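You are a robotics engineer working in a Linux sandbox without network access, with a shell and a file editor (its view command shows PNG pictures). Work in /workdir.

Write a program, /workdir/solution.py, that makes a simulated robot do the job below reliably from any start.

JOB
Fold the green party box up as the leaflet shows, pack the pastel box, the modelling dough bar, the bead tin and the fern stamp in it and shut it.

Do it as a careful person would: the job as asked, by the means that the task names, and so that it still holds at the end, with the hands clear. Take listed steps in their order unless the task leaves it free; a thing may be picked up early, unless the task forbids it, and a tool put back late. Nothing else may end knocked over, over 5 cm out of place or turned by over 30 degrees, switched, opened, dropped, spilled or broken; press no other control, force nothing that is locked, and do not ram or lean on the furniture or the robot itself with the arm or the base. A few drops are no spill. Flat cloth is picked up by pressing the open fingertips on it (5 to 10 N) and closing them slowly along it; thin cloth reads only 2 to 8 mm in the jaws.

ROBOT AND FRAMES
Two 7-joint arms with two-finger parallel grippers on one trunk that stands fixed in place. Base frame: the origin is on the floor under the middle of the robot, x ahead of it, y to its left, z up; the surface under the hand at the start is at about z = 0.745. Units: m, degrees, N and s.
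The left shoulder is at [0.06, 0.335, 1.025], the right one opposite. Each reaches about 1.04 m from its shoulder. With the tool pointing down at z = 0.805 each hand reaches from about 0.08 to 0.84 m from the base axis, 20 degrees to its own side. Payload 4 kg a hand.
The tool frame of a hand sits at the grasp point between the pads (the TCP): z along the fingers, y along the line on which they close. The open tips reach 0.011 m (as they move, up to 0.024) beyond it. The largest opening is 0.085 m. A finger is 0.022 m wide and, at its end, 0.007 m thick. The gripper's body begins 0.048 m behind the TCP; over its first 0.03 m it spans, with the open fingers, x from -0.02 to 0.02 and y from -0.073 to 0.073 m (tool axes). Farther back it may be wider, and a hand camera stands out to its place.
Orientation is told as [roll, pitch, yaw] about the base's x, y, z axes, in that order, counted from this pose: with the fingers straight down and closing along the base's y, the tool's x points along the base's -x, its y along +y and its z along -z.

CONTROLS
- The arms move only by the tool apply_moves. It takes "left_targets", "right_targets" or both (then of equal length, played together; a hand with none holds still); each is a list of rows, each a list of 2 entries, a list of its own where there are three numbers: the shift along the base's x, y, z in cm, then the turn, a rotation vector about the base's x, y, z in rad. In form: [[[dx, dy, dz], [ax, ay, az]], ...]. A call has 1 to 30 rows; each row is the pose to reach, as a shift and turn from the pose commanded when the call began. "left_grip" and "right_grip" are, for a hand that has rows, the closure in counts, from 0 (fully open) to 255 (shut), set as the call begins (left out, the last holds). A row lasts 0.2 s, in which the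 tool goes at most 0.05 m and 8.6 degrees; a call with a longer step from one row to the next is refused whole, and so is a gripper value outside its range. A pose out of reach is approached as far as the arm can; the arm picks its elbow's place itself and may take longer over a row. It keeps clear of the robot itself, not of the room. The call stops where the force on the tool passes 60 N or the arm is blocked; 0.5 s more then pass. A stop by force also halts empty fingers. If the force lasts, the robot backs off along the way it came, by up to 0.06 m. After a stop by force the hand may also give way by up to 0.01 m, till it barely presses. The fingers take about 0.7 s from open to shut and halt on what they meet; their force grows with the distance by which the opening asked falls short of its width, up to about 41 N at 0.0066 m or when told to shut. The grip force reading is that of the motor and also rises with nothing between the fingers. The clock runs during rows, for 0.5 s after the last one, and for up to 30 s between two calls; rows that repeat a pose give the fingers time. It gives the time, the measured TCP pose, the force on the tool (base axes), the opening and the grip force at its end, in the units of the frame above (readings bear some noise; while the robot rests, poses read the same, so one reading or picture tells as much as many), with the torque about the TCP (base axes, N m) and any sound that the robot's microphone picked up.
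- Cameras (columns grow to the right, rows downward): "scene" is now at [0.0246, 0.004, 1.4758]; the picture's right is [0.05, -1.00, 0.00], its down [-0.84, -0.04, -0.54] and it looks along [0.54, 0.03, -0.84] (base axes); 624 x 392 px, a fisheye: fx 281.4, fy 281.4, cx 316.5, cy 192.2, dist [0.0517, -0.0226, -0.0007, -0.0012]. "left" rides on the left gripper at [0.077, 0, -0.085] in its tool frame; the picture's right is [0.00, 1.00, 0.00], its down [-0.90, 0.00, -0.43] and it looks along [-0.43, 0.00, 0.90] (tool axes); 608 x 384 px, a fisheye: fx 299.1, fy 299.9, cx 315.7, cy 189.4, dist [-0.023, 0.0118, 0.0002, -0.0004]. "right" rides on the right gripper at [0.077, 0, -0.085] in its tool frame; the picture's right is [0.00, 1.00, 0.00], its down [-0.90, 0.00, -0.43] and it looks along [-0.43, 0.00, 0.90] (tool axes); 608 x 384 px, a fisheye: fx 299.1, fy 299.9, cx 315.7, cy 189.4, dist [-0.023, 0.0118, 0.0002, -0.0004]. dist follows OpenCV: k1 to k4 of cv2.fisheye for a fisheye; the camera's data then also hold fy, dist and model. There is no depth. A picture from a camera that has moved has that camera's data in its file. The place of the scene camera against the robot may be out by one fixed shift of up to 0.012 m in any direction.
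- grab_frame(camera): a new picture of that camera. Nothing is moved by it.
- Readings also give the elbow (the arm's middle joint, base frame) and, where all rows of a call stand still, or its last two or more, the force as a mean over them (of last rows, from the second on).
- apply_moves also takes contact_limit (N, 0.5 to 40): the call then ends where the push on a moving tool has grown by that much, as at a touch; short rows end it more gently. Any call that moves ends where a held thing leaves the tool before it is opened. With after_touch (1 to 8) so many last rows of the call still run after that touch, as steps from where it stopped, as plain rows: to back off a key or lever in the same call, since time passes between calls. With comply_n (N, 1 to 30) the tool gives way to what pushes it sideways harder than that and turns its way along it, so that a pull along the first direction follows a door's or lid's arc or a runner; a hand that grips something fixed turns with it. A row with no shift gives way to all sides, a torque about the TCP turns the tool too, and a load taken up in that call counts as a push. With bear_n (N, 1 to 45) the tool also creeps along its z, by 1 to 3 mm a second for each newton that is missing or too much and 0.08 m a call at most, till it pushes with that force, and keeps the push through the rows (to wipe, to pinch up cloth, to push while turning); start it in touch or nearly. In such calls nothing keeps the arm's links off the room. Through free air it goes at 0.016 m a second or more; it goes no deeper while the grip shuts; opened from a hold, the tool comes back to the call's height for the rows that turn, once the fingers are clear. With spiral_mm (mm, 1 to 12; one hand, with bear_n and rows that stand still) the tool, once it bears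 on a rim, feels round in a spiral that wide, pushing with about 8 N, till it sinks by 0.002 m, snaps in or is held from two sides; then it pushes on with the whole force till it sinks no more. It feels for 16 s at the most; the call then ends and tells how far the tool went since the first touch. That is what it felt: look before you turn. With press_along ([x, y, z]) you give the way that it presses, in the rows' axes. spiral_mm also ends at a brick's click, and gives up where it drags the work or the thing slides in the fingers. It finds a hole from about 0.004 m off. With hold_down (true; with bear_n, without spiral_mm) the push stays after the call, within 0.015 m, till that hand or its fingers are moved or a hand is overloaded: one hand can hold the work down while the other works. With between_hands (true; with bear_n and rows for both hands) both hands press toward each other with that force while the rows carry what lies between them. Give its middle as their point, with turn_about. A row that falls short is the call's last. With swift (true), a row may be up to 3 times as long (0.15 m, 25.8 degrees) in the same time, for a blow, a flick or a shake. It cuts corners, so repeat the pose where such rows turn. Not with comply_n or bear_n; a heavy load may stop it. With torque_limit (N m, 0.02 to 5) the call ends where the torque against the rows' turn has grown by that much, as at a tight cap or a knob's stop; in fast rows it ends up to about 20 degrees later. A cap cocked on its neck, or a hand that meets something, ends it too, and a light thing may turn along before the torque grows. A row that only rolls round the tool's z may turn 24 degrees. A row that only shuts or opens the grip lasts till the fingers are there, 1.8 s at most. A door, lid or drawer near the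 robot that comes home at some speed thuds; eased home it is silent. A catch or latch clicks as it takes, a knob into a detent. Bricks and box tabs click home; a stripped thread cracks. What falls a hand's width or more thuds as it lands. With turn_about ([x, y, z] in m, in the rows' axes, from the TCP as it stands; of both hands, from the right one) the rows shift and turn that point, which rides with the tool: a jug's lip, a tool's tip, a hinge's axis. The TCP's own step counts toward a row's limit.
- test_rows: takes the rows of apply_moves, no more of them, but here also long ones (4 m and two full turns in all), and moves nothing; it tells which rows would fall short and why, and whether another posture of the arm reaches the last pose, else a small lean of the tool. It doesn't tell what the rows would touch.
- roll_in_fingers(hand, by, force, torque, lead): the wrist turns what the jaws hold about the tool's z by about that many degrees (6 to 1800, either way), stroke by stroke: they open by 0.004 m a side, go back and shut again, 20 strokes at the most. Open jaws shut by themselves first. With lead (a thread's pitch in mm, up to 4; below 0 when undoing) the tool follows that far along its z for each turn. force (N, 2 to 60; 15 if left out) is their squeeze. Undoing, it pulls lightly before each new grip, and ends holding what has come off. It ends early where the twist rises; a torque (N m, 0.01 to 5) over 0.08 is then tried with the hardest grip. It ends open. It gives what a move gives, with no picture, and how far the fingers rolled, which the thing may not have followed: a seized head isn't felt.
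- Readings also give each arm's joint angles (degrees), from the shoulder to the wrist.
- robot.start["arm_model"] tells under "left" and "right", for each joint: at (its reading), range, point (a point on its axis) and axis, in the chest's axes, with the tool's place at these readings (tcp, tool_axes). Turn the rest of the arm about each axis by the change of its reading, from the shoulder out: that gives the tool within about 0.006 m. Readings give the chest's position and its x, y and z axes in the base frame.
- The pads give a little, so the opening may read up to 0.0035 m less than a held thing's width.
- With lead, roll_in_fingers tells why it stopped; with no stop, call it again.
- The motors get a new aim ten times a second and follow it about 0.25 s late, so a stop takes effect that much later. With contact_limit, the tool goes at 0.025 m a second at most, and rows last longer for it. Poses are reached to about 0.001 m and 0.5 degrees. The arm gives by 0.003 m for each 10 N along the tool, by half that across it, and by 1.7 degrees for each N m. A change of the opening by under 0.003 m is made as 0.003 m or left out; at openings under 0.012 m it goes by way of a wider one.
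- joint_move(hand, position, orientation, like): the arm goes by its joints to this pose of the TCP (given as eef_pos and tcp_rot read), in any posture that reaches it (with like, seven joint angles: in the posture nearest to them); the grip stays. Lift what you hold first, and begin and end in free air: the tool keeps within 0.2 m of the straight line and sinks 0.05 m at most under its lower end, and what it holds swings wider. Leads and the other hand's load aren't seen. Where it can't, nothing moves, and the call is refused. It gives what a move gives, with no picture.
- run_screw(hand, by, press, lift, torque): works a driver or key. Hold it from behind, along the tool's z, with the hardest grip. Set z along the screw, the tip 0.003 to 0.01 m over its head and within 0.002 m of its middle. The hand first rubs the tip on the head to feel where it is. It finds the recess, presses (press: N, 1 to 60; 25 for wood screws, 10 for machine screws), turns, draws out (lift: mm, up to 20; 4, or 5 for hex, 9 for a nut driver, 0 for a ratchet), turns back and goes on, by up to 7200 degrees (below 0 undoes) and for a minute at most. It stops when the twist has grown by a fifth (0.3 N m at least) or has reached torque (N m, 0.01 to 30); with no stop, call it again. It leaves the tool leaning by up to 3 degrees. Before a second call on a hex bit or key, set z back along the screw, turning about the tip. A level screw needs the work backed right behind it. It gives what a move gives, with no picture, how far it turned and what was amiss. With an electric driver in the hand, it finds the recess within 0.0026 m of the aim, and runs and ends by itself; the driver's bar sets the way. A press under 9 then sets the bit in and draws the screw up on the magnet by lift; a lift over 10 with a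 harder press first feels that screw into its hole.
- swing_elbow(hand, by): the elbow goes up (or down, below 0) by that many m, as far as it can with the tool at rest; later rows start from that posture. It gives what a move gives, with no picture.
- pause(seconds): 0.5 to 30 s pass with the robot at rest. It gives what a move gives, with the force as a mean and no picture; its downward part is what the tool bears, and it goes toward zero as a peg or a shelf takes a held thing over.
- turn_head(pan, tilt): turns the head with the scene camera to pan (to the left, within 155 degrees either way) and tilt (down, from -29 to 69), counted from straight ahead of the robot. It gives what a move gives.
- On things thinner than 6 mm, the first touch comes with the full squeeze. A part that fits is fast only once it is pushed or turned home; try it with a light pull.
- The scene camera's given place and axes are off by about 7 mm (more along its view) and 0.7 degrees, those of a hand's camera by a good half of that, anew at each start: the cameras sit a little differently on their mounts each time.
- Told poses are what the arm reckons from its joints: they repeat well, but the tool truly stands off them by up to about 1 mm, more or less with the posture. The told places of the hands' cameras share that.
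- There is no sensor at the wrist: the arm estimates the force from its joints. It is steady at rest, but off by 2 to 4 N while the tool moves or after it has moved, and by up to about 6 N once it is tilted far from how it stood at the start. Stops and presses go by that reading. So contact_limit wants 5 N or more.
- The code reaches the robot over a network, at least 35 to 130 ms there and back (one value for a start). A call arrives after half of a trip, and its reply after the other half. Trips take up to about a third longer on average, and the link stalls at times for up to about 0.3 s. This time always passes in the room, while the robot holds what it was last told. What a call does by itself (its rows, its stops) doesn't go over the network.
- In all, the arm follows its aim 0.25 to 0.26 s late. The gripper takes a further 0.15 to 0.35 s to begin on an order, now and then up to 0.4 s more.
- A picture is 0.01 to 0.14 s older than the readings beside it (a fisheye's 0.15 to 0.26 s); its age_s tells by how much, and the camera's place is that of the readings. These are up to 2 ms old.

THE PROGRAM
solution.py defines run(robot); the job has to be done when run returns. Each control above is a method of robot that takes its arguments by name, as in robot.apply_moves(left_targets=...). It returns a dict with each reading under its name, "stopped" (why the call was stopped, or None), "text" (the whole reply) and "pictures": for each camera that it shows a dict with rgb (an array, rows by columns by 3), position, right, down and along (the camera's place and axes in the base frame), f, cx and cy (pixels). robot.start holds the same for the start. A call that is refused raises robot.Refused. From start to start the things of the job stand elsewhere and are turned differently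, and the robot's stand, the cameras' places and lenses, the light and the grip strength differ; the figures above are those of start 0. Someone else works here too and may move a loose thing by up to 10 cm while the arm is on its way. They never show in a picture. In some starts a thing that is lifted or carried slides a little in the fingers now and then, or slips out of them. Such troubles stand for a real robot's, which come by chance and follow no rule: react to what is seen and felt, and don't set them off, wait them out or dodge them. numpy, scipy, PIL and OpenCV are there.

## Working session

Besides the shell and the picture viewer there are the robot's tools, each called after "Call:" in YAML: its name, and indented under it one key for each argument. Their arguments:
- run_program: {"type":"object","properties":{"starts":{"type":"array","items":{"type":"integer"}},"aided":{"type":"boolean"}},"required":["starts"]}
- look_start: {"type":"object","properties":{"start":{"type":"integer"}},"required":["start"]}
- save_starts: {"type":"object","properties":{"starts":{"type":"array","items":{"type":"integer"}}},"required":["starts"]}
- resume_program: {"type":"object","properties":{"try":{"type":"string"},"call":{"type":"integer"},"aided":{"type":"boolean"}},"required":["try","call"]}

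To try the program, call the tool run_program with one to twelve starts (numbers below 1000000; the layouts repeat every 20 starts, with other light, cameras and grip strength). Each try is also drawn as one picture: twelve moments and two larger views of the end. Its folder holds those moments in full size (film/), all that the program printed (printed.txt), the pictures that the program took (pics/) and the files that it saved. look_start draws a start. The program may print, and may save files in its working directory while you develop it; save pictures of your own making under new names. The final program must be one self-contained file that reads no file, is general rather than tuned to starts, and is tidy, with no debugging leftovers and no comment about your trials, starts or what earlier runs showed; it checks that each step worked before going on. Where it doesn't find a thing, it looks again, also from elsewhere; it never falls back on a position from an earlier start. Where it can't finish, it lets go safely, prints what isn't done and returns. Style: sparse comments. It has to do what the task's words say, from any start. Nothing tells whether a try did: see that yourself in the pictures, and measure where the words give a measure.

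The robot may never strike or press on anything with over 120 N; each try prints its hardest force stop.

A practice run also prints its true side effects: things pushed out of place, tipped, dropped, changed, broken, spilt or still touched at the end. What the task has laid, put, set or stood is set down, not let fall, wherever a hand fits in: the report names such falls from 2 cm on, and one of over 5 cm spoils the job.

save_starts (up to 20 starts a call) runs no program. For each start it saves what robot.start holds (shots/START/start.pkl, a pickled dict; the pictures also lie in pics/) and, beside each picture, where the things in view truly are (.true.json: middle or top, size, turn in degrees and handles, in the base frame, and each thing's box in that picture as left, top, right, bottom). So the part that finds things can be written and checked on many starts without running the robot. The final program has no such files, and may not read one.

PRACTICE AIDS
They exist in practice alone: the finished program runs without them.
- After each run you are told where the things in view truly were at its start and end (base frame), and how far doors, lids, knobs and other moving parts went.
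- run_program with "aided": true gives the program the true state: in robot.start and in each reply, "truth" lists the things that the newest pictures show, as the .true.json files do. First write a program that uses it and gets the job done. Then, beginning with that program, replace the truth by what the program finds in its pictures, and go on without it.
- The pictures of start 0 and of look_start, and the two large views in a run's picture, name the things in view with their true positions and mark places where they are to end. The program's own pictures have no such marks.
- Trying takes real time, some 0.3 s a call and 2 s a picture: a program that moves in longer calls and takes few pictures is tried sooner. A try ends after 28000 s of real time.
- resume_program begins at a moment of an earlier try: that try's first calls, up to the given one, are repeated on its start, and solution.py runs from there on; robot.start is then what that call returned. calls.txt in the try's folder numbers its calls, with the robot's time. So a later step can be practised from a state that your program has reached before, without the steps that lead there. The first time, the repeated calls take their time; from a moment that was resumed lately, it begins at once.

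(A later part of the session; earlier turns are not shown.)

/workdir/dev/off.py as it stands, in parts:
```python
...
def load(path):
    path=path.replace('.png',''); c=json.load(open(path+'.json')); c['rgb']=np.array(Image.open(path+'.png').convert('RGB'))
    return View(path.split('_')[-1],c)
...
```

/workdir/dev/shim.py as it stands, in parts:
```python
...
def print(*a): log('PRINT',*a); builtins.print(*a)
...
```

Call:
run_program:
  starts: [1,2,6,8,9,10]
  aided: true

```text
start 1: the program ran to its end; ended at 1045 s after 598 calls; force stops 0; side effects: none; picture: runs/065_start1/film.png
truly, at the start (base frame, m): green party box middle [0.525, 0.122, 0.746], turned -31.0 degrees; pastel box middle [0.519, -0.328, 0.762], turned -174.0 degrees; green party box inside top [0.527, 0.125, 0.748], turned -31.0 degrees; modelling dough bar middle [0.43, -0.336, 0.763], turned 179.0 degrees; bead tin middle [0.517, -0.235, 0.762], turned 178.0 degrees; fern stamp middle [0.424, -0.24, 0.763], turned -171.0 degrees; green party box front wall middle [0.479, 0.044, 0.746], turned to 0.0 degrees (shut 90.0, open 0.0); green party box left front ear middle [0.374, 0.108, 0.746], turned to -0.0 degrees (shut 90.0, open 0.0); green party box left outer wall middle [0.415, 0.188, 0.746], turned to 0.0 degrees (shut 90.0, open 0.0); green party box left wall top middle [0.387, 0.204, 0.746], turned to 0.0 degrees (shut 90.0, open 0.0); green party box left inner wall middle [0.359, 0.221, 0.746], turned to 0.0 degrees (shut 90.0, open 0.0); green party box back wall middle [0.572, 0.2, 0.746], turned to -0.0 degrees (shut 90.0, open 0.0); party favours board middle [0.474, -0.275, 0.749], turned -177.0 degrees; green party box left back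 ear middle [0.466, 0.262, 0.746], turned to 0.0 degrees (shut 90.0, open 0.0); green party box right front ear middle [0.584, -0.018, 0.746], turned to -0.0 degrees (shut 90.0, open 0.0); green party box right outer wall middle [0.635, 0.056, 0.746], turned to 0.0 degrees (shut 90.0, open 0.0)
truly, at the end (base frame, m): green party box middle [0.43, 0.169, 0.746], turned -91.0 degrees; pastel box middle [0.451, 0.209, 0.756], turned 179.0 degrees; green party box inside top [0.434, 0.169, 0.748], turned -91.0 degrees; modelling dough bar middle [0.4, 0.136, 0.757], turned 89.0 degrees; bead tin middle [0.453, 0.136, 0.756], turned 90.0 degrees; fern stamp middle [0.396, 0.214, 0.757], turned -90.0 degrees
truly, parts that move: green party box front wall turns from 90 (shut) to 0 (open) degrees: 0 at the start, 0 to 152.1 on the way, 89.3 at the end; green party box left front ear turns from 90 (shut) to 0 (open) degrees: -0 at the start, -49.4 to 162.2 on the way, 89.5 at the end; green party box left outer wall turns from 90 (shut) to 0 (open) degrees: 0 at the start, -0.1 to 90.5 on the way, 89.6 at the end; green party box left wall top turns from 90 (shut) to 0 (open) degrees: 0 at the start, -0.4 to 98.4 on the way, 93.6 at the end; green party box left inner wall turns from 90 (shut) to 0 (open) degrees: 0 at the start, -0.1 to 109.5 on the way, 85.7 at the end; green party box back wall turns from 90 (shut) to 0 (open) degrees: -0 at the start, -0 to 148.1 on the way, 91 at the end; green party box left back ear turns from 90 (shut) to 0 (open) degrees: 0 at the start, -13 to 160.5 on the way, 89.5 at the end; green party box right front ear turns from 90 (shut) to 0 (open) degrees: -0 at the start, -49.4 to 159.7 on the way, 89.5 at the end
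The box is folded, packed and shut.

start 2: the program ran to its end; ended at 1007 s after 607 calls; force stops 0; side effects: none; picture: runs/065_start2/film.png
truly, at the start (base frame, m): green party box middle [0.482, 0.126, 0.746], turned -30.0 degrees; pastel box middle [0.468, -0.28, 0.762], turned 52.0 degrees; green party box inside top [0.484, 0.129, 0.748], turned -30.0 degrees; modelling dough bar middle [0.525, -0.21, 0.763], turned 45.0 degrees; bead tin middle [0.536, -0.343, 0.762], turned 44.0 degrees; fern stamp middle [0.598, -0.273, 0.763], turned 55.0 degrees; green party box right outer wall middle [0.593, 0.062, 0.746], turned to 0.0 degrees (shut 90.0, open 0.0); green party box right wall top middle [0.622, 0.046, 0.746], turned to 0.0 degrees (shut 90.0, open 0.0); green party box right front ear middle [0.544, -0.013, 0.746], turned to -0.0 degrees (shut 90.0, open 0.0); green party box front wall middle [0.437, 0.047, 0.746], turned to 0.0 degrees (shut 90.0, open 0.0); green party box right back ear middle [0.633, 0.143, 0.746], turned to 0.0 degrees (shut 90.0, open 0.0); green party box right inner wall middle [0.65, 0.03, 0.746], turned to 0.0 degrees (shut 90.0, open 0.0); green party box back wall middle [0.528, 0.205, 0.746], turned to -0.0 degrees (shut 90.0, open 0.0); party favours board middle [0.537, -0.284, 0.749], turned 49.0 degrees; green party box right lid wing middle [0.667, 0.229, 0.746], turned to 0.0 degrees (shut 90.0, open 0.0); green party box left outer wall middle [0.371, 0.189, 0.746], turned to 0.0 degrees (shut 90.0, open 0.0)
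truly, at the end (base frame, m): green party box middle [0.442, 0.195, 0.746], turned -80.0 degrees; pastel box middle [0.458, 0.239, 0.756], turned -170.0 degrees; green party box inside top [0.446, 0.196, 0.748], turned -80.0 degrees; modelling dough bar middle [0.422, 0.156, 0.757], turned 101.0 degrees; bead tin middle [0.473, 0.167, 0.756], turned 101.0 degrees; fern stamp middle [0.399, 0.229, 0.757], turned 101.0 degrees; green party box left wall top middle [0.425, 0.289, 0.805], turned to 93.8 degrees (shut 90.0, open 0.0)
truly, parts that move: green party box right outer wall turns from 90 (shut) to 0 (open) degrees: 0 at the start, -0.1 to 90.4 on the way, 89.5 at the end; green party box right wall top turns from 90 (shut) to 0 (open) degrees: 0 at the start, -0.3 to 98.7 on the way, 89 at the end; green party box right front ear turns from 90 (shut) to 0 (open) degrees: -0 at the start, -46.1 to 160 on the way, 89.5 at the end; green party box front wall turns from 90 (shut) to 0 (open) degrees: 0 at the start, 0 to 151.2 on the way, 89.3 at the end; green party box right back ear turns from 90 (shut) to 0 (open) degrees: 0 at the start, -36.7 to 160.1 on the way, 89.5 at the end; green party box right inner wall turns from 90 (shut) to 0 (open) degrees: 0 at the start, 0 to 108.8 on the way, 90.3 at the end; green party box back wall turns from 90 (shut) to 0 (open) degrees: -0 at the start, -0 to 150.2 on the way, 91 at the end; green party box right lid wing turns from 90 (shut) to 0 (open) degrees: 0 at the start, 0 to 172 on the way, 98 at the end
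The box is folded, packed and shut.

start 6: the program ran to its end; ended at 942 s after 552 calls; force stops 0; side effects: none; picture: runs/065_start6/film.png
truly, at the start (base frame, m): green party box middle [0.497, 0.204, 0.746], turned -79.0 degrees; pastel box middle [0.651, -0.175, 0.762], turned -146.0 degrees; green party box inside top [0.501, 0.205, 0.748], turned -79.0 degrees; modelling dough bar middle [0.576, -0.223, 0.763], turned -153.0 degrees; bead tin middle [0.607, -0.093, 0.762], turned -154.0 degrees; fern stamp middle [0.527, -0.141, 0.763], turned -143.0 degrees; party favours board middle [0.587, -0.149, 0.749], turned -149.0 degrees; green party box back wall middle [0.586, 0.222, 0.746], turned to -0.0 degrees (shut 90.0, open 0.0); green party box front wall middle [0.408, 0.186, 0.746], turned to 0.0 degrees (shut 90.0, open 0.0); green party box right outer wall middle [0.522, 0.078, 0.746], turned to 0.0 degrees (shut 90.0, open 0.0); green party box left outer wall middle [0.472, 0.329, 0.746], turned to 0.0 degrees (shut 90.0, open 0.0); green party box right back ear middle [0.609, 0.101, 0.746], turned to 0.0 degrees (shut 90.0, open 0.0); green party box right front ear middle [0.433, 0.066, 0.746], turned to -0.0 degrees (shut 90.0, open 0.0); green party box left back ear middle [0.561, 0.341, 0.746], turned to 0.0 degrees (shut 90.0, open 0.0); green party box right wall top middle [0.528, 0.046, 0.746], turned to 0.0 degrees (shut 90.0, open 0.0); green party box left front ear middle [0.385, 0.306, 0.746], turned to -0.0 degrees (shut 90.0, open 0.0)
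truly, at the end (base frame, m): green party box middle [0.429, 0.167, 0.746], turned -90.0 degrees; pastel box middle [0.453, 0.209, 0.756], turned 0.0 degrees; green party box inside top [0.433, 0.167, 0.748], turned -90.0 degrees; modelling dough bar middle [0.4, 0.134, 0.757], turned -90.0 degrees; bead tin middle [0.45, 0.131, 0.756], turned -89.0 degrees; fern stamp middle [0.392, 0.211, 0.757], turned -90.0 degrees
truly, parts that move: green party box back wall turns from 90 (shut) to 0 (open) degrees: -0 at the start, -0 to 148 on the way, 91.1 at the end; green party box front wall turns from 90 (shut) to 0 (open) degrees: 0 at the start, 0 to 150.7 on the way, 89.2 at the end; green party box right outer wall turns from 90 (shut) to 0 (open) degrees: 0 at the start, -0.1 to 90.4 on the way, 89.5 at the end; green party box left outer wall turns from 90 (shut) to 0 (open) degrees: 0 at the start, -0.1 to 90.6 on the way, 89.6 at the end; green party box right back ear turns from 90 (shut) to 0 (open) degrees: 0 at the start, -27.9 to 161.6 on the way, 89.5 at the end; green party box right front ear turns from 90 (shut) to 0 (open) degrees: -0 at the start, -44.1 to 159.8 on the way, 89.5 at the end; green party box left back ear turns from 90 (shut) to 0 (open) degrees: 0 at the start, -12.8 to 162.4 on the way, 89.5 at the end; green party box right wall top turns from 90 (shut) to 0 (open) degrees: 0 at the start, -0.2 to 99.2 on the way, 88.9 at the end
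The box is folded, packed and shut.

start 8: the program ran to its end; ended at 247 s after 148 calls; force stops 0; side effects: none; picture: runs/065_start8/film.png
truly, at the start (base frame, m): green party box middle [0.525, 0.24, 0.746], turned -97.0 degrees; pastel box middle [0.553, -0.14, 0.762], turned 81.0 degrees; green party box inside top [0.529, 0.239, 0.748], turned -97.0 degrees; modelling dough bar middle [0.568, -0.051, 0.763], turned 74.0 degrees; bead tin middle [0.643, -0.162, 0.762], turned 73.0 degrees; fern stamp middle [0.662, -0.071, 0.763], turned 84.0 degrees; party favours board middle [0.615, -0.11, 0.749], turned 78.0 degrees; green party box right inner wall middle [0.501, 0.048, 0.746], turned to 0.0 degrees (shut 90.0, open 0.0); green party box front wall middle [0.435, 0.251, 0.746], turned to 0.0 degrees (shut 90.0, open 0.0); green party box left front ear middle [0.451, 0.372, 0.746], turned to -0.0 degrees (shut 90.0, open 0.0); green party box right wall top middle [0.505, 0.08, 0.746], turned to 0.0 degrees (shut 90.0, open 0.0); green party box left outer wall middle [0.541, 0.367, 0.746], turned to 0.0 degrees (shut 90.0, open 0.0); green party box left wall top middle [0.545, 0.4, 0.746], turned to 0.0 degrees (shut 90.0, open 0.0); green party box right front ear middle [0.421, 0.13, 0.746], turned to -0.0 degrees (shut 90.0, open 0.0); green party box back wall middle [0.615, 0.229, 0.746], turned to -0.0 degrees (shut 90.0, open 0.0); green party box right outer wall middle [0.509, 0.113, 0.746], turned to 0.0 degrees (shut 90.0, open 0.0)
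truly, at the end (base frame, m): green party box middle [0.495, 0.238, 0.746], turned -91.0 degrees; pastel box middle [0.553, -0.14, 0.762], turned 81.0 degrees; green party box inside top [0.499, 0.238, 0.748], turned -91.0 degrees; modelling dough bar middle [0.568, -0.051, 0.763], turned 74.0 degrees; bead tin middle [0.643, -0.162, 0.762], turned 73.0 degrees; fern stamp middle [0.662, -0.071, 0.763], turned 84.0 degrees; green party box left inner wall middle [0.497, 0.431, 0.747], turned to -0.0 degrees (shut 90.0, open 0.0); green party box left front ear middle [0.406, 0.361, 0.747], turned to 0.2 degrees (shut 90.0, open 0.0); green party box left wall top middle [0.496, 0.399, 0.747], turned to 0.9 degrees (shut 90.0, open 0.0)
truly, parts that move: green party box right inner wall turns from 90 (shut) to 0 (open) degrees: 0 at the start, 0 to 0 on the way, -0 at the end; green party box front wall turns from 90 (shut) to 0 (open) degrees: 0 at the start, 0 to 8.4 on the way, 0.1 at the end; green party box left front ear turns from 90 (shut) to 0 (open) degrees: -0 at the start, -0 to 0.3 on the way, 0.2 at the end; green party box right wall top turns from 90 (shut) to 0 (open) degrees: 0 at the start, 0 to 0 on the way, -0 at the end; green party box left outer wall turns from 90 (shut) to 0 (open) degrees: 0 at the start, -0.1 to 2.8 on the way, 0.1 at the end; green party box left wall top turns from 90 (shut) to 0 (open) degrees: 0 at the start, 0 to 1.4 on the way, 0.9 at the end; green party box right front ear turns from 90 (shut) to 0 (open) degrees: -0 at the start, -0 to 0.2 on the way, 0.2 at the end; green party box back wall turns from 90 (shut) to 0 (open) degrees: -0 at the start, -0 to 62.3 on the way, 22.4 at the end
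Stopped: the front wall could not be lifted. Not done: fold the tray, pack the favours, shut the lid.

start 9: the program ran to its end; ended at 953 s after 565 calls; force stops 0; side effects: none; picture: runs/065_start9/film.png
truly, at the start (base frame, m): green party box middle [0.412, 0.221, 0.746], turned -91.0 degrees; pastel box middle [0.488, -0.163, 0.762], turned -135.0 degrees; green party box inside top [0.416, 0.221, 0.748], turned -91.0 degrees; modelling dough bar middle [0.423, -0.225, 0.763], turned -142.0 degrees; bead tin middle [0.428, -0.091, 0.762], turned -143.0 degrees; fern stamp middle [0.359, -0.153, 0.763], turned -132.0 degrees; green party box back wall middle [0.503, 0.22, 0.746], turned to -0.0 degrees (shut 90.0, open 0.0); green party box right back ear middle [0.5, 0.097, 0.746], turned to 0.0 degrees (shut 90.0, open 0.0); green party box lid middle [0.593, 0.218, 0.746], turned to 0.0 degrees (shut 90.0, open 0.0); green party box right lid wing middle [0.592, 0.11, 0.746], turned to 0.0 degrees (shut 90.0, open 0.0); green party box right outer wall middle [0.41, 0.093, 0.746], turned to 0.0 degrees (shut 90.0, open 0.0); green party box right wall top middle [0.41, 0.06, 0.746], turned to 0.0 degrees (shut 90.0, open 0.0); party favours board middle [0.42, -0.15, 0.749], turned -138.0 degrees; green party box tuck flap middle [0.678, 0.217, 0.746], turned to -0.0 degrees (shut 90.0, open 0.0); green party box left back ear middle [0.503, 0.342, 0.746], turned to 0.0 degrees (shut 90.0, open 0.0); green party box left lid wing middle [0.595, 0.327, 0.746], turned to 0.0 degrees (shut 90.0, open 0.0)
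truly, at the end (base frame, m): green party box middle [0.427, 0.167, 0.746], turned -90.0 degrees; pastel box middle [0.451, 0.208, 0.756], turned 180.0 degrees; green party box inside top [0.431, 0.167, 0.748], turned -90.0 degrees; modelling dough bar middle [0.396, 0.131, 0.757], turned -90.0 degrees; bead tin middle [0.451, 0.132, 0.756], turned -90.0 degrees; fern stamp middle [0.391, 0.211, 0.757], turned -90.0 degrees
truly, parts that move: green party box back wall turns from 90 (shut) to 0 (open) degrees: -0 at the start, -0 to 149.5 on the way, 91 at the end; green party box right back ear turns from 90 (shut) to 0 (open) degrees: 0 at the start, -33.8 to 160.2 on the way, 89.5 at the end; green party box lid turns from 90 (shut) to 0 (open) degrees: 0 at the start, -4.6 to 91.1 on the way, 91.1 at the end; green party box right lid wing turns from 90 (shut) to 0 (open) degrees: 0 at the start, 0 to 172 on the way, 99 at the end; green party box right outer wall turns from 90 (shut) to 0 (open) degrees: 0 at the start, -0.1 to 90.4 on the way, 89.5 at the end; green party box right wall top turns from 90 (shut) to 0 (open) degrees: 0 at the start, -0.3 to 98.4 on the way, 87.7 at the end; green party box tuck flap turns from 90 (shut) to 0 (open) degrees: -0 at the start, -0 to 112.8 on the way, 88.4 at the end; green party box left back ear turns from 90 (shut) to 0 (open) degrees: 0 at the start, -15.6 to 161.7 on the way, 89.5 at the end
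The box is folded, packed and shut.

start 10: the program ran to its end; ended at 1025 s after 604 calls; force stops 0; side effects: none; picture: runs/065_start10/film.png
truly, at the start (base frame, m): green party box middle [0.398, 0.319, 0.746], turned -59.0 degrees; pastel box middle [0.54, -0.073, 0.762], turned -80.0 degrees; green party box inside top [0.402, 0.321, 0.748], turned -59.0 degrees; modelling dough bar middle [0.554, -0.162, 0.763], turned -87.0 degrees; bead tin middle [0.447, -0.082, 0.762], turned -88.0 degrees; fern stamp middle [0.458, -0.174, 0.763], turned -77.0 degrees; party favours board middle [0.49, -0.122, 0.749], turned -83.0 degrees; green party box right outer wall middle [0.464, 0.209, 0.746], turned to 0.0 degrees (shut 90.0, open 0.0); green party box right back ear middle [0.538, 0.26, 0.746], turned to 0.0 degrees (shut 90.0, open 0.0); green party box right wall top middle [0.481, 0.181, 0.746], turned to 0.0 degrees (shut 90.0, open 0.0); green party box right inner wall middle [0.497, 0.153, 0.746], turned to 0.0 degrees (shut 90.0, open 0.0); green party box right front ear middle [0.384, 0.168, 0.746], turned to -0.0 degrees (shut 90.0, open 0.0); green party box back wall middle [0.476, 0.366, 0.746], turned to -0.0 degrees (shut 90.0, open 0.0); green party box right lid wing middle [0.61, 0.319, 0.746], turned to 0.0 degrees (shut 90.0, open 0.0); green party box front wall middle [0.32, 0.272, 0.746], turned to 0.0 degrees (shut 90.0, open 0.0); green party box lid middle [0.553, 0.412, 0.746], turned to 0.0 degrees (shut 90.0, open 0.0)
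truly, at the end (base frame, m): green party box middle [0.426, 0.17, 0.746], turned -89.0 degrees; pastel box middle [0.448, 0.211, 0.756], turned 1.0 degrees; green party box inside top [0.43, 0.17, 0.748], turned -89.0 degrees; modelling dough bar middle [0.399, 0.135, 0.757], turned -89.0 degrees; bead tin middle [0.45, 0.137, 0.756], turned -89.0 degrees; fern stamp middle [0.391, 0.213, 0.757], turned -88.0 degrees
truly, parts that move: green party box right outer wall turns from 90 (shut) to 0 (open) degrees: 0 at the start, -0.1 to 90.4 on the way, 89.5 at the end; green party box right back ear turns from 90 (shut) to 0 (open) degrees: 0 at the start, -38.2 to 161.1 on the way, 89.5 at the end; green party box right wall top turns from 90 (shut) to 0 (open) degrees: 0 at the start, -0.4 to 98.2 on the way, 89 at the end; green party box right inner wall turns from 90 (shut) to 0 (open) degrees: 0 at the start, 0 to 106.7 on the way, 90.3 at the end; green party box right front ear turns from 90 (shut) to 0 (open) degrees: -0 at the start, -44 to 161.3 on the way, 89.5 at the end; green party box back wall turns from 90 (shut) to 0 (open) degrees: -0 at the start, -0 to 150.5 on the way, 91.1 at the end; green party box right lid wing turns from 90 (shut) to 0 (open) degrees: 0 at the start, 0 to 172 on the way, 98 at the end; green party box front wall turns from 90 (shut) to 0 (open) degrees: 0 at the start, -0.3 to 150.7 on the way, 89.3 at the end
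The box is folded, packed and shut.
```

```bash
cd /workdir; ./S 065; ./V 065_start8
```

```text
== 065_start1
 plan [524.5 121.6 -30.9] -> [466. 196. -85.] edge 322.0 margins [51.2 18.9 38.8]
 plan [481.8 190.2 -70.2] -> [466. 196. -85.] edge 322.0 margins [51.2 18.9 38.8]
 plan [473.4 196.7 -80.1] -> None edge 322.0 margins [47.9 30.2 35.1]
293 R (38 -0 30) F(-1 1 -0) w0 d(2,-0,0.1) B=88 li=91 lt=88 sw51 n561 q[21, 64, -58, 81, 66, 54, 100] !!FAIL
339 STOP stopped in row 1 (right hand): the held thing left the tool; the commanded pose is now the measured one w 0.0 0.0 [0.4, 0.101, 0.7]
340 STOP stopped in row 1 (right hand): the held thing left the tool; the commanded pose is now the measured one w 0.0 0.0 [0.4, 0.0, 0.7]
355 L (-37 2 30) F(1 -0 0) w0 d(-1,0,-0.3) ri=90 rt=90 sw64 n351 q[-36, 63, -79, 124, 85, 59, 82] !!FAIL
 plan [468.1 192.8 -78.8] -> [426. 172. -90.] edge 322.0 margins [175.2 41. 69.3]
 plan [427.1 172.6 -89.9] -> None edge 322.0 margins [174.4 42. 70.2]
477 STOP stopped in row 6 (right hand): the held thing left the tool; the commanded pose is now the measured one w 0.0 0.0 [0.4, -0.1, 0.8]
PRINT The box is folded, packed and shut.
scans B:26..34(22) F:20..26(22) F:58..110(91) B:86..110(88) L:-5..0(1) lbe:54..110(82) lfe:6..110(83) rbe:58..110(83) rfe:2..110(82) li:2..20(17) ri:6..18(15) T:38..110(51) L:38..110(91)
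locates
end L=91 T=88 lt=95 lw=104 rw=98
== 065_start10
 plan [398.7 319.2 -58.3] -> [ 410. 220. -100.] edge 226.0 margins [21.6 45.4 26.2]
 plan [419.4 235.3 -87.7] -> [ 410. 220. -100.] edge 226.0 margins [20.8 45.4 26.2]
 plan [426.8 225.1 -90.4] -> [ 410. 220. -100.] edge 226.0 margins [20.8 45.4 26.2]
 plan [415.4 221.3 -96.8] -> None edge 226.0 margins [16. 53.8 23.9]
 plan [402.3 225. -97.2] -> [426. 172. -90.] edge 226.0 margins [ 28. 137. 69.3]
 plan [425.5 173.3 -89.4] -> None edge 226.0 margins [ 28. 135.5 67.2]
418 ITEM pastel right 0.72 [427. 206.2 8. ] true box[-28.9 1.8 87. ] tilt0 err(-4 0 8)
434 STOP stopped in row 2 (right hand): the held thing left the tool; the commanded pose is now the measured one w 0.0 0.0 [0.5, -0.1, 0.7]
PRINT The box is folded, packed and shut.
scans B:34..40(21) F:18..24(22) F:62..110(90) B:86..110(90) L:0..0(1) lbe:54..110(83) lfe:2..110(82) rbe:54..110(83) rfe:2..110(83) li:8..18(14) ri:8..20(14) T:38..110(50) L:34..110(91)
locates
end L=91 T=88 li=85 lt=95 lw=104 rw=98
== 065_start2
 plan [483.6 125.1 -29.5] -> [442. 196. -85.] edge 270.0 margins [20. 46.9 27.2]
 plan [455. 189.1 -65.4] -> [442. 196. -85.] edge 270.0 margins [20. 46.9 27.2]
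 plan [449.4 196.9 -78.8] -> [442. 196. -85.] edge 270.0 margins [20. 46.9 27.2]
 plan [449.6 198.8 -79.3] -> [442. 196. -85.] edge 270.0 margins [20. 46.9 27.2]
 plan [441.3 200.3 -79.4] -> None edge 270.0 margins [196.8 91. 27.7]
437 STOP stopped in row 2 (right hand): the held thing left the tool; the commanded pose is now the measured one w 0.0 0.0 [0.5, -0.2, 0.7]
441 STOP stopped in row 5 (right hand): the held thing left the tool; the commanded pose is now the measured one w 0.0 0.0 [0.491, -0.1, 0.8]
447 ITEM dough scene 0.86 [ 493. -151. 46.] true box[354.3 -15.2 13. ] tilt17 err(1 1 -3)
453 ITEM dough right 0.90 [ 490.5 -148.5 48. ] true box[354.3 -15.2 13. ] tilt17 err(-2 -1 -1)
PRINT The box is folded, packed and shut.
scans B:24..30(22) F:20..24(21) F:58..110(90) B:86..106(89) L:0..0(1) lbe:54..110(82) lfe:6..110(83) rbe:58..110(83) rfe:2..110(82) li:4..20(13) ri:6..18(13) T:38..110(50) L:90..110(91)
locates
end L=91 T=88 li=85 lw=103 rw=98
== 065_start6
 plan [497.5 202.8 -78.5] -> [466. 196. -85.] edge 322.0 margins [30.4 18.9 38.8]
 plan [479.2 198.6 -81.3] -> None edge 322.0 margins [20.8 34.9 29. ]
268 R (38 0 30) F(-2 -3 2) w0 d(1,-1,-0.0) B=88 li=89 lt=90 sw52 n569 q[22, 64, -59, 79, 66, 55, 98] !!FAIL
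 plan [470.7 201.6 -81.1] -> [426. 172. -90.] edge 322.0 margins [75.9 41. 69.3]
 plan [426.9 172.2 -90.1] -> None edge 322.0 margins [75.9 41.7 70.5]
PRINT The box is folded, packed and shut.
scans B:32..40(22) F:20..26(22) F:62..110(90) B:86..110(88) L:-5..0(1) lbe:54..110(83) lfe:6..110(83) rbe:58..110(86) rfe:2..110(82) li:4..18(14) ri:8..20(13) T:42..110(51) L:86..110(91)
locates
end L=91 T=88 li=85 lw=104 rw=98
== 065_start8
 plan [526.3 238.2 -97.1] -> [506. 236. -90.] edge 374.0 margins [12. 4. 8.2]
 plan [510. 234.1 -90.7] -> None edge 374.0 margins [8. 7.1 3.9]
PRINT Stopped: the front wall could not be lifted. Not done: fold the tray, pack the favours, shut the lid.
140 let_go L (-15 12 41) F(1 1 -1) w85 d(-2,-6,-0.1) lo=0 sw39 n511 q[-18, 54, -49, 92, 41, 62, -43] !!FAIL
scans B:28..38(22) F:0..10(0) F:0..10(0) F:0..10(0)
locates
end B=22 F=0 lo=0
== 065_start9
 plan [412.6 220.4 -91.1] -> [ 410. 236. -100.] edge 222.0 margins [20. 49.4 27.8]
 plan [415.1 233.9 -95.2] -> None edge 222.0 margins [12. 59.1 20.9]
 plan [407.5 234.4 -94.3] -> [426. 172. -90.] edge 226.0 margins [ 36. 137. 69.3]
 plan [427.3 172.2 -89.7] -> None edge 226.0 margins [ 40. 137.9 69.9]
396 STOP stopped in row 2 (right hand): the held thing left the tool; the commanded pose is now the measured one w 0.024 0.0 [0.4, -0.2, 0.7]
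438 STOP stopped in row 2 (right hand): the held thing left the tool; the commanded pose is now the measured one w 0.024 0.0 [0.425, -0.0, 0.7]
PRINT The box is folded, packed and shut.
scans B:22..28(22) F:18..24(20) F:62..110(90) B:86..106(89) L:0..0(1) lbe:50..110(84) lfe:2..110(82) rbe:54..110(82) rfe:2..110(82) li:4..20(16) ri:8..18(14) T:42..110(50) L:86..110(91)
locates
end L=91 T=88 li=85 lt=95 lw=104 rw=99
 cal ['left', 'left', 'left'] 1.00 [526.3 238.2 -97.1 -0.2 0.2 -0.1 -3.7 -1.4 0.5] (525.0, 240.0, (-96.9), 0)
 cal ['scene'] 1.00 [ -0.5 0.3 -0.1 -1.6 -12.7 12. ] (525.0, 240.0, (-96.9), 0)
28 LOCATE 1.00 [526.3 238.2 -97.1] d(-2,-2,0.1) sd [0.4 0.5 0.1] |
 plan [526.3 238.2 -97.1] -> [506. 236. -90.] edge 374.0 margins [12. 4. 8.2]
33 LOCATE left 0.99 [526.2 239.6 -97.1] d(-0,-1,0.2) sd [0.2 0.2 0.1] |
38 lay_blank_ready>press L (-128 1 2) F(0 1 27) w86 d(-0,-1,0.2)
39 lay_blank_ready>carry_along L (-126 -31 1) F(-6 6 23) w87 d(2,-12,6.0)
40 STOP stopped in row 5 (left hand): the held thing left the tool; the commanded pose is now the measured one w 0.0 0.0 [0.2, -0.6, 1.069]
41 lay_blank_ready L (-129 -2 15) F(1 2 -0) w85 d(0,2,-0.7)
42 . L (-128 -3 55) F(2 2 0) w85 
47 LOCATE 1.00 [510. 234.1 -90.7] d(-2,-2,-0.3) sd [0.4 0.5 0.1] |
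 plan [510. 234.1 -90.7] -> None edge 374.0 margins [8. 7.1 3.9]
 cal ['right', 'right', 'right'] 0.97 [509.2 233.6 -90.6 -0.2 -0.1 0.5 0.4 2.1 -7.5] (508.0, 236.0, (-90.6), 0)
 cal ['scene'] 1.00 [-0.8 0.5 -0. 1. -8.9 14.1] (508.0, 236.0, (-90.6), 0)
70 LOCATE 0.99 [509.1 233.6 -90.5] d(-2,-1,-0.2) sd [0.4 0.5 0.2] |
76 crease_back>press L (-30 90 4) F(0 5 31) w86 d(-1,-0,-0.2)
79 LOCATE right 1.00 [508.8 234.1 -90.5] d(-1,0,-0.2) sd [0.2 0.3 0.1] |
85 crease_back>bite R (29 -98 3) F(2 -10 7) w43 d(-1,0,-0.2)
86 crease_back R (30 8 168) F(4 -6 10) w43 d(-1,33,-0.0) TILT63 B=62 F=8 lo=2
88 . R (30 -118 132) F(1 0 1) w42 d(-1,3,-0.2) TILT18 B=18 F=0
89 . L (-33 81 9) F(0 1 2) w85 d(-4,-4,-0.2) TILT20
90 . L (-33 81 70) F(1 2 1) w85 TILT20
91 crease_back>press L (-15 14 14) F(1 2 2) w85 d(-4,-8,-0.2) B=22
96 . L (-14 14 3) F(-0 6 41) w86 
99 scan back (28.0, 38.0) ['scene', 'left']
102 LOCATE right 0.99 [501. 236.5 -90.5] d(-2,-0,-0.1) sd [0.1 0.3 0.1] back=22 |
106 crease_front>bite R (24 -103 3) F(8 -19 9) w45 d(-2,-0,-0.1)
107 crease_front R (25 -67 47) F(0 -1 -0) w42 
108 . R (24 -116 72) F(-1 -1 0) w42 
111 scan front (0.0, 10.0) ['scene', 'right']
114 LOCATE right 0.98 [501. 236.5 -90.5] d(-2,-0,-0.1) sd [0.1 0.3 0.1] back=22 |
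119 crease_front>bite R (24 -103 3) F(10 -23 8) w45 
120 crease_front R (25 -65 46) F(0 -1 -0) w42 
121 . R (25 -116 72) F(0 -1 0) w42 
124 scan front (0.0, 10.0) ['scene', 'right']
127 LOCATE right 0.98 [500.8 236.4 -90.6] d(-2,0,-0.1) sd [0.1 0.3 0.1] back=22 |
133 crease_front>bite R (23 -78 6) F(-0 -5 10) w43 d(-2,0,-0.1)
134 crease_front R (25 -59 31) F(-1 -1 1) w42 
135 . R (25 -116 73) F(-0 -0 1) w42 
138 scan front (0.0, 10.0) ['scene', 'right']
PRINT Stopped: the front wall could not be lifted. Not done: fold the tray, pack the favours, shut the lid.
139 let_go>grip L (-12 22 3) F(1 5 41) w86 
140 let_go L (-15 12 41) F(1 1 -1) w85 d(-2,-6,-0.1) lo=0 sw39 n511 q[-18, 54, -49, 92, 41, 62, -43] !!FAIL
141 let_go>grip R (25 -116 75) F(-1 -1 1) w54 
142 let_go R (24 -116 135) F(-0 1 1) w54 
```

```bash
cd /workdir; grep -h "crease_front" runs/065_start*/log.txt runs/064_start*/log.txt | cut -c1-170; python3 -c "
import json; L=json.load(open('dev/layouts.json')); 
for k in (L if isinstance(L,dict) else range(len(L))): print(k, str(L[k])[:200])
"
```

```text
118 crease_front>bite R (25 -105 12) F(-0 0 -0) w42 d(-0,0,-0.1)   
119 crease_front>bite R (25 -105 4) F(0 1 4) w42 d(-0,0,-0.1)   
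120 crease_front>bite R (25 -105 4) F(-0 2 3) w42 d(-0,0,-0.1)   
121 crease_front>bite R (25 -97 4) F(2 -14 6) w45 d(-0,0,-0.1)   
122 crease_front>bite R (25 -97 4) F(2 -16 7) w45 d(-0,0,-0.1)   
123 crease_front>bite R (25 -97 4) F(4 -18 7) w45 d(-0,0,-0.1)   
124 crease_front R (25 -74 49) F(4 -15 12) w45 d(-0,1,-0.1) F=51  
125 crease_front R (25 -115 73) F(-0 -0 -1) w42 d(-0,1,-0.1) F=22  
135 crease_front>bite R (24 -105 13) F(1 -1 0) w42 d(1,2,-0.5)   
136 crease_front>bite R (25 -105 4) F(1 1 4) w42 d(1,2,-0.5)   
137 crease_front>bite R (25 -105 4) F(1 1 4) w42 d(1,1,-0.5)   
138 crease_front>bite R (24 -97 4) F(1 -13 4) w45 d(1,1,-0.5)   
139 crease_front>bite R (24 -96 4) F(1 -15 4) w46 d(1,2,-0.5)   
140 crease_front>bite R (24 -96 4) F(2 -18 4) w46 d(1,2,-0.5)   
141 crease_front R (24 -75 48) F(4 -14 8) w46 d(1,2,-0.5) F=49  
142 crease_front R (25 -115 73) F(1 2 -2) w42 d(1,2,-0.5) F=22  
150 crease_front>bite R (25 -107 13) F(-0 -1 1) w42 d(-0,0,-0.5)   
151 crease_front>bite R (25 -106 4) F(-0 -1 4) w42 d(-0,0,-0.5)   
152 crease_front>bite R (25 -106 4) F(-1 -1 4) w42 d(-0,0,-0.5)   
153 crease_front>bite R (25 -97 3) F(0 -12 6) w45 d(-0,0,-0.5)   
154 crease_front>bite R (25 -96 3) F(4 -18 6) w46 d(-0,0,-0.5)   
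155 crease_front>bite R (25 -96 3) F(4 -19 7) w46 d(-0,1,-0.5)   
156 crease_front R (25 -76 47) F(6 -17 10) w46 d(-0,1,-0.0) F=48  
157 crease_front R (25 -116 74) F(0 -1 2) w43 d(-0,1,-0.0) F=21  
101 crease_front>bite R (25 -106 13) F(-3 -1 2) w42 d(0,1,-0.1)   
102 crease_front>bite R (25 -106 4) F(-2 2 4) w42 d(0,1,-0.1)   
103 crease_front>bite R (25 -106 4) F(-2 2 3) w42 d(0,1,-0.1)   
104 crease_front>bite R (24 -97 4) F(2 -14 7) w45 d(0,1,-0.1)   
105 crease_front>bite R (24 -97 4) F(2 -16 7) w45 d(0,1,-0.1)   
106 crease_front>bite R (24 -96 4) F(2 -17 7) w46 d(0,1,-0.1)   
107 crease_front R (24 -75 48) F(0 -14 11) w46 d(0,1,-0.1) F=50  
108 crease_front R (25 -116 73) F(-3 0 -0) w42 d(0,1,-0.1) F=22  
103 crease_front>bite R (24 -106 13) F(-0 -0 2) w42 d(-2,-0,-0.1)   
104 crease_front>bite R (25 -106 3) F(1 -0 6) w42 d(-2,-0,-0.1)   
105 crease_front>bite R (25 -106 3) F(1 -0 6) w42 d(-2,-0,-0.1)   
106 crease_front>bite R (24 -103 3) F(8 -19 9) w45 d(-2,-0,-0.1)   
107 crease_front R (25 -67 47) F(0 -1 -0) w42 d(-2,-0,-0.1)   
108 crease_front R (24 -116 72) F(-1 -1 0) w42 d(-2,-0,-0.1)   
115 crease_front>bite R (24 -105 14) F(-1 0 2) w42 d(-2,-0,-0.1)   
116 crease_front>bite R (25 -106 4) F(1 -1 5) w42 d(-2,-0,-0.1)   
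117 crease_front>bite R (25 -106 4) F(1 -1 5) w42 d(-2,-0,-0.1)   
118 crease_front>bite R (24 -103 3) F(9 -21 8) w45 d(-2,-0,-0.1)   
119 crease_front>bite R (24 -103 3) F(10 -23 8) w45 d(-2,-0,-0.1)   
120 crease_front R (25 -65 46) F(0 -1 -0) w42 d(-2,-0,-0.1)   
121 crease_front R (25 -116 72) F(0 -1 0) w42 d(-2,-0,-0.1)   
128 crease_front>bite R (25 -106 12) F(0 1 1) w42 d(-2,0,-0.1)   
129 crease_front>bite R (25 -106 3) F(-0 -0 6) w42 d(-2,0,-0.1)   
130 crease_front>bite R (25 -106 3) F(0 0 6) w42 d(-2,0,-0.1)   
131 crease_front>bite R (25 -83 5) F(-2 3 4) w53 d(-2,0,-0.1)   
132 crease_front>bite R (24 -81 6) F(0 -3 10) w43 d(-2,0,-0.1)   
133 crease_front>bite R (23 -78 6) F(-0 -5 10) w43 d(-2,0,-0.1)   
134 crease_front R (25 -59 31) F(-1 -1 1) w42 d(-2,0,-0.1)   
135 crease_front R (25 -116 73) F(-0 -0 1) w42 d(-2,0,-0.1)   
98 crease_front>bite R (24 -106 14) F(2 1 0) w42 d(-1,1,-0.7)   
99 crease_front>bite R (25 -105 3) F(-0 -1 6) w42 d(-1,1,-0.7)   
100 crease_front>bite R (25 -105 3) F(0 -1 7) w42 d(-1,1,-0.7)   
101 crease_front>bite R (24 -97 3) F(4 -12 4) w44 d(-1,1,-0.7)   
102 crease_front>bite R (24 -97 3) F(5 -16 5) w45 d(-1,1,-0.7)   
103 crease_front>bite R (24 -96 3) F(6 -18 5) w46 d(-1,1,-0.7)   
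104 crease_front R (25 -77 46) F(7 -17 9) w45 d(0,2,-0.2) F=47  
105 crease_front R (25 -116 73) F(0 1 0) w42 d(0,2,-0.2) F=20  
84 crease_front>bite R (24 -105 13) F(2 -2 -1) w42 d(1,2,-0.7)   
85 crease_front>bite R (25 -105 4) F(4 -1 4) w42 d(1,2,-0.7)   
86 crease_front>bite R (25 -105 4) F(4 -1 4) w42 d(1,2,-0.7)   
87 crease_front>bite R (25 -97 4) F(2 -13 3) w43 d(1,2,-0.7)   
88 crease_front>bite R (25 -96 4) F(4 -18 3) w44 d(1,2,-0.7)   
89 crease_front>bite R (25 -96 4) F(5 -19 4) w44 d(1,2,-0.7)   
90 crease_front R (25 -76 47) F(9 -16 9) w44 d(1,2,-0.7) F=49  
91 crease_front R (25 -115 73) F(2 -1 -2) w42 d(1,2,-0.7) F=21  
155 crease_front>bite R (25 -106 13) F(-1 0 0) w42 d(1,3,-1.2)   
156 crease_front>bite R (25 -106 3) F(-2 0 2) w42 d(1,3,-1.2)   
157 crease_front>bite R (26 -106 3) F(-2 1 3) w42 d(1,3,-1.2)   
158 crease_front>bite R (26 -96 3) F(1 -13 5) w44 d(1,3,-1.2)   
159 crease_front>bite R (26 -96 3) F(1 -17 3) w44 d(1,3,-1.2)   
160 crease_front>bite R (26 -96 3) F(1 -17 4) w44 d(1,3,-1.2)   
161 crease_front R (26 -76 47) F(4 -16 6) w45 d(1,3,-0.7) F=48  
162 crease_front R (26 -116 73) F(-1 1 2) w42 d(1,3,-0.7) F=21  
154 crease_front>bite R (25 -105 13) F(1 -1 -0) w42 d(-1,1,-0.7)   
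155 crease_front>bite R (26 -105 3) F(2 -0 1) w42 d(-1,1,-0.7)   
156 crease_front>bite R (26 -105 3) F(3 -0 1) w42 d(-1,1,-0.7)   
157 crease_front>bite R (25 -96 3) F(4 -13 7) w46 d(-1,1,-0.7)   
158 crease_front>bite R (25 -95 3) F(5 -18 7) w47 d(-1,1,-0.7)   
159 crease_front>bite R (25 -95 3) F(6 -19 8) w47 d(-1,1,-0.7)   
160 crease_front R (25 -75 45) F(6 -19 12) w47 d(-2,2,-0.7) F=48  
161 crease_front R (25 -116 73) F(2 0 2) w42 d(-2,2,-0.7) F=21  
0 {'green party box': [[0.465, 0.229], -112.0], 'pastel box': [[0.576, -0.27], 160.0], 'modelling dough bar': [[0.492, -0.237], 153.0], 'bead tin': [[0.615, -0.185], 152.0], 'fern stamp': [[0.529, -0.14
1 {'green party box': [[0.525, 0.122], -31.0], 'pastel box': [[0.519, -0.328], -174.0], 'modelling dough bar': [[0.43, -0.336], 179.0], 'bead tin': [[0.517, -0.235], 178.0], 'fern stamp': [[0.424, -0.24
2 {'green party box': [[0.482, 0.126], -30.0], 'pastel box': [[0.468, -0.28], 52.0], 'modelling dough bar': [[0.525, -0.21], 45.0], 'bead tin': [[0.536, -0.343], 44.0], 'fern stamp': [[0.598, -0.273], 5
3 {'green party box': [[0.486, 0.32], -170.0], 'pastel box': [[0.494, -0.185], 115.0], 'modelling dough bar': [[0.458, -0.102], 108.0], 'bead tin': [[0.582, -0.153], 107.0], 'fern stamp': [[0.547, -0.06
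4 {'green party box': [[0.412, 0.331], -67.0], 'pastel box': [[0.579, -0.038], -141.0], 'modelling dough bar': [[0.508, -0.093], -148.0], 'bead tin': [[0.527, 0.039], -149.0], 'fern stamp': [[0.452, -0.
5 {'green party box': [[0.573, 0.339], -87.0], 'pastel box': [[0.65, -0.081], -51.0], 'modelling dough bar': [[0.705, -0.153], -58.0], 'bead tin': [[0.573, -0.133], -59.0], 'fern stamp': [[0.627, -0.209
6 {'green party box': [[0.497, 0.204], -79.0], 'pastel box': [[0.651, -0.175], -146.0], 'modelling dough bar': [[0.576, -0.223], -153.0], 'bead tin': [[0.607, -0.093], -154.0], 'fern stamp': [[0.527, -0
7 {'green party box': [[0.538, 0.245], -124.0], 'pastel box': [[0.554, -0.205], -86.0], 'modelling dough bar': [[0.558, -0.295], -93.0], 'bead tin': [[0.461, -0.203], -94.0], 'fern stamp': [[0.462, -0.2
8 {'green party box': [[0.525, 0.24], -97.0], 'pastel box': [[0.553, -0.14], 81.0], 'modelling dough bar': [[0.568, -0.051], 74.0], 'bead tin': [[0.643, -0.162], 73.0], 'fern stamp': [[0.662, -0.071], 8
9 {'green party box': [[0.412, 0.221], -91.0], 'pastel box': [[0.488, -0.163], -135.0], 'modelling dough bar': [[0.423, -0.225], -142.0], 'bead tin': [[0.428, -0.091], -143.0], 'fern stamp': [[0.359, -0
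10 {'green party box': [[0.398, 0.319], -59.0], 'pastel box': [[0.54, -0.073], -80.0], 'modelling dough bar': [[0.554, -0.162], -87.0], 'bead tin': [[0.447, -0.082], -88.0], 'fern stamp': [[0.458, -0.174
11 {'green party box': [[0.397, 0.294], -100.0], 'pastel box': [[0.444, -0.101], -26.0], 'modelling dough bar': [[0.524, -0.142], -33.0], 'bead tin': [[0.396, -0.182], -34.0], 'fern stamp': [[0.478, -0.2
12 {'green party box': [[0.413, 0.293], 1.0], 'pastel box': [[0.531, -0.136], -169.0], 'modelling dough bar': [[0.442, -0.153], -176.0], 'bead tin': [[0.52, -0.044], -177.0], 'fern stamp': [[0.428, -0.05
13 {'green party box': [[0.448, 0.198], -56.0], 'pastel box': [[0.336, -0.249], 100.0], 'modelling dough bar': [[0.322, -0.16], 93.0], 'bead tin': [[0.429, -0.24], 92.0], 'fern stamp': [[0.417, -0.147], 
14 {'green party box': [[0.389, 0.16], -105.0], 'pastel box': [[0.598, -0.128], -114.0], 'modelling dough bar': [[0.56, -0.21], -121.0], 'bead tin': [[0.516, -0.084], -122.0], 'fern stamp': [[0.475, -0.1
15 {'green party box': [[0.41, 0.113], -151.0], 'pastel box': [[0.534, -0.346], -161.0], 'modelling dough bar': [[0.449, -0.374], -168.0], 'bead tin': [[0.512, -0.256], -169.0], 'fern stamp': [[0.422, -0
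16 {'green party box': [[0.521, 0.26], -128.0], 'pastel box': [[0.542, -0.228], -172.0], 'modelling dough bar': [[0.452, -0.24], -179.0], 'bead tin': [[0.536, -0.136], -180.0], 'fern stamp': [[0.444, -0.
17 {'green party box': [[0.392, 0.129], -85.0], 'pastel box': [[0.507, -0.208], -103.0], 'modelling dough bar': [[0.485, -0.296], -110.0], 'bead tin': [[0.418, -0.18], -111.0], 'fern stamp': [[0.392, -0.
18 {'green party box': [[0.466, 0.207], -107.0], 'pastel box': [[0.543, -0.355], 162.0], 'modelling dough bar': [[0.458, -0.326], 155.0], 'bead tin': [[0.579, -0.27], 154.0], 'fern stamp': [[0.492, -0.23
19 {'green party box': [[0.453, 0.192], -84.0], 'pastel box': [[0.511, -0.138], -13.0], 'modelling dough bar': [[0.599, -0.16], -20.0], 'bead tin': [[0.483, -0.226], -21.0], 'fern stamp': [[0.572, -0.252
```

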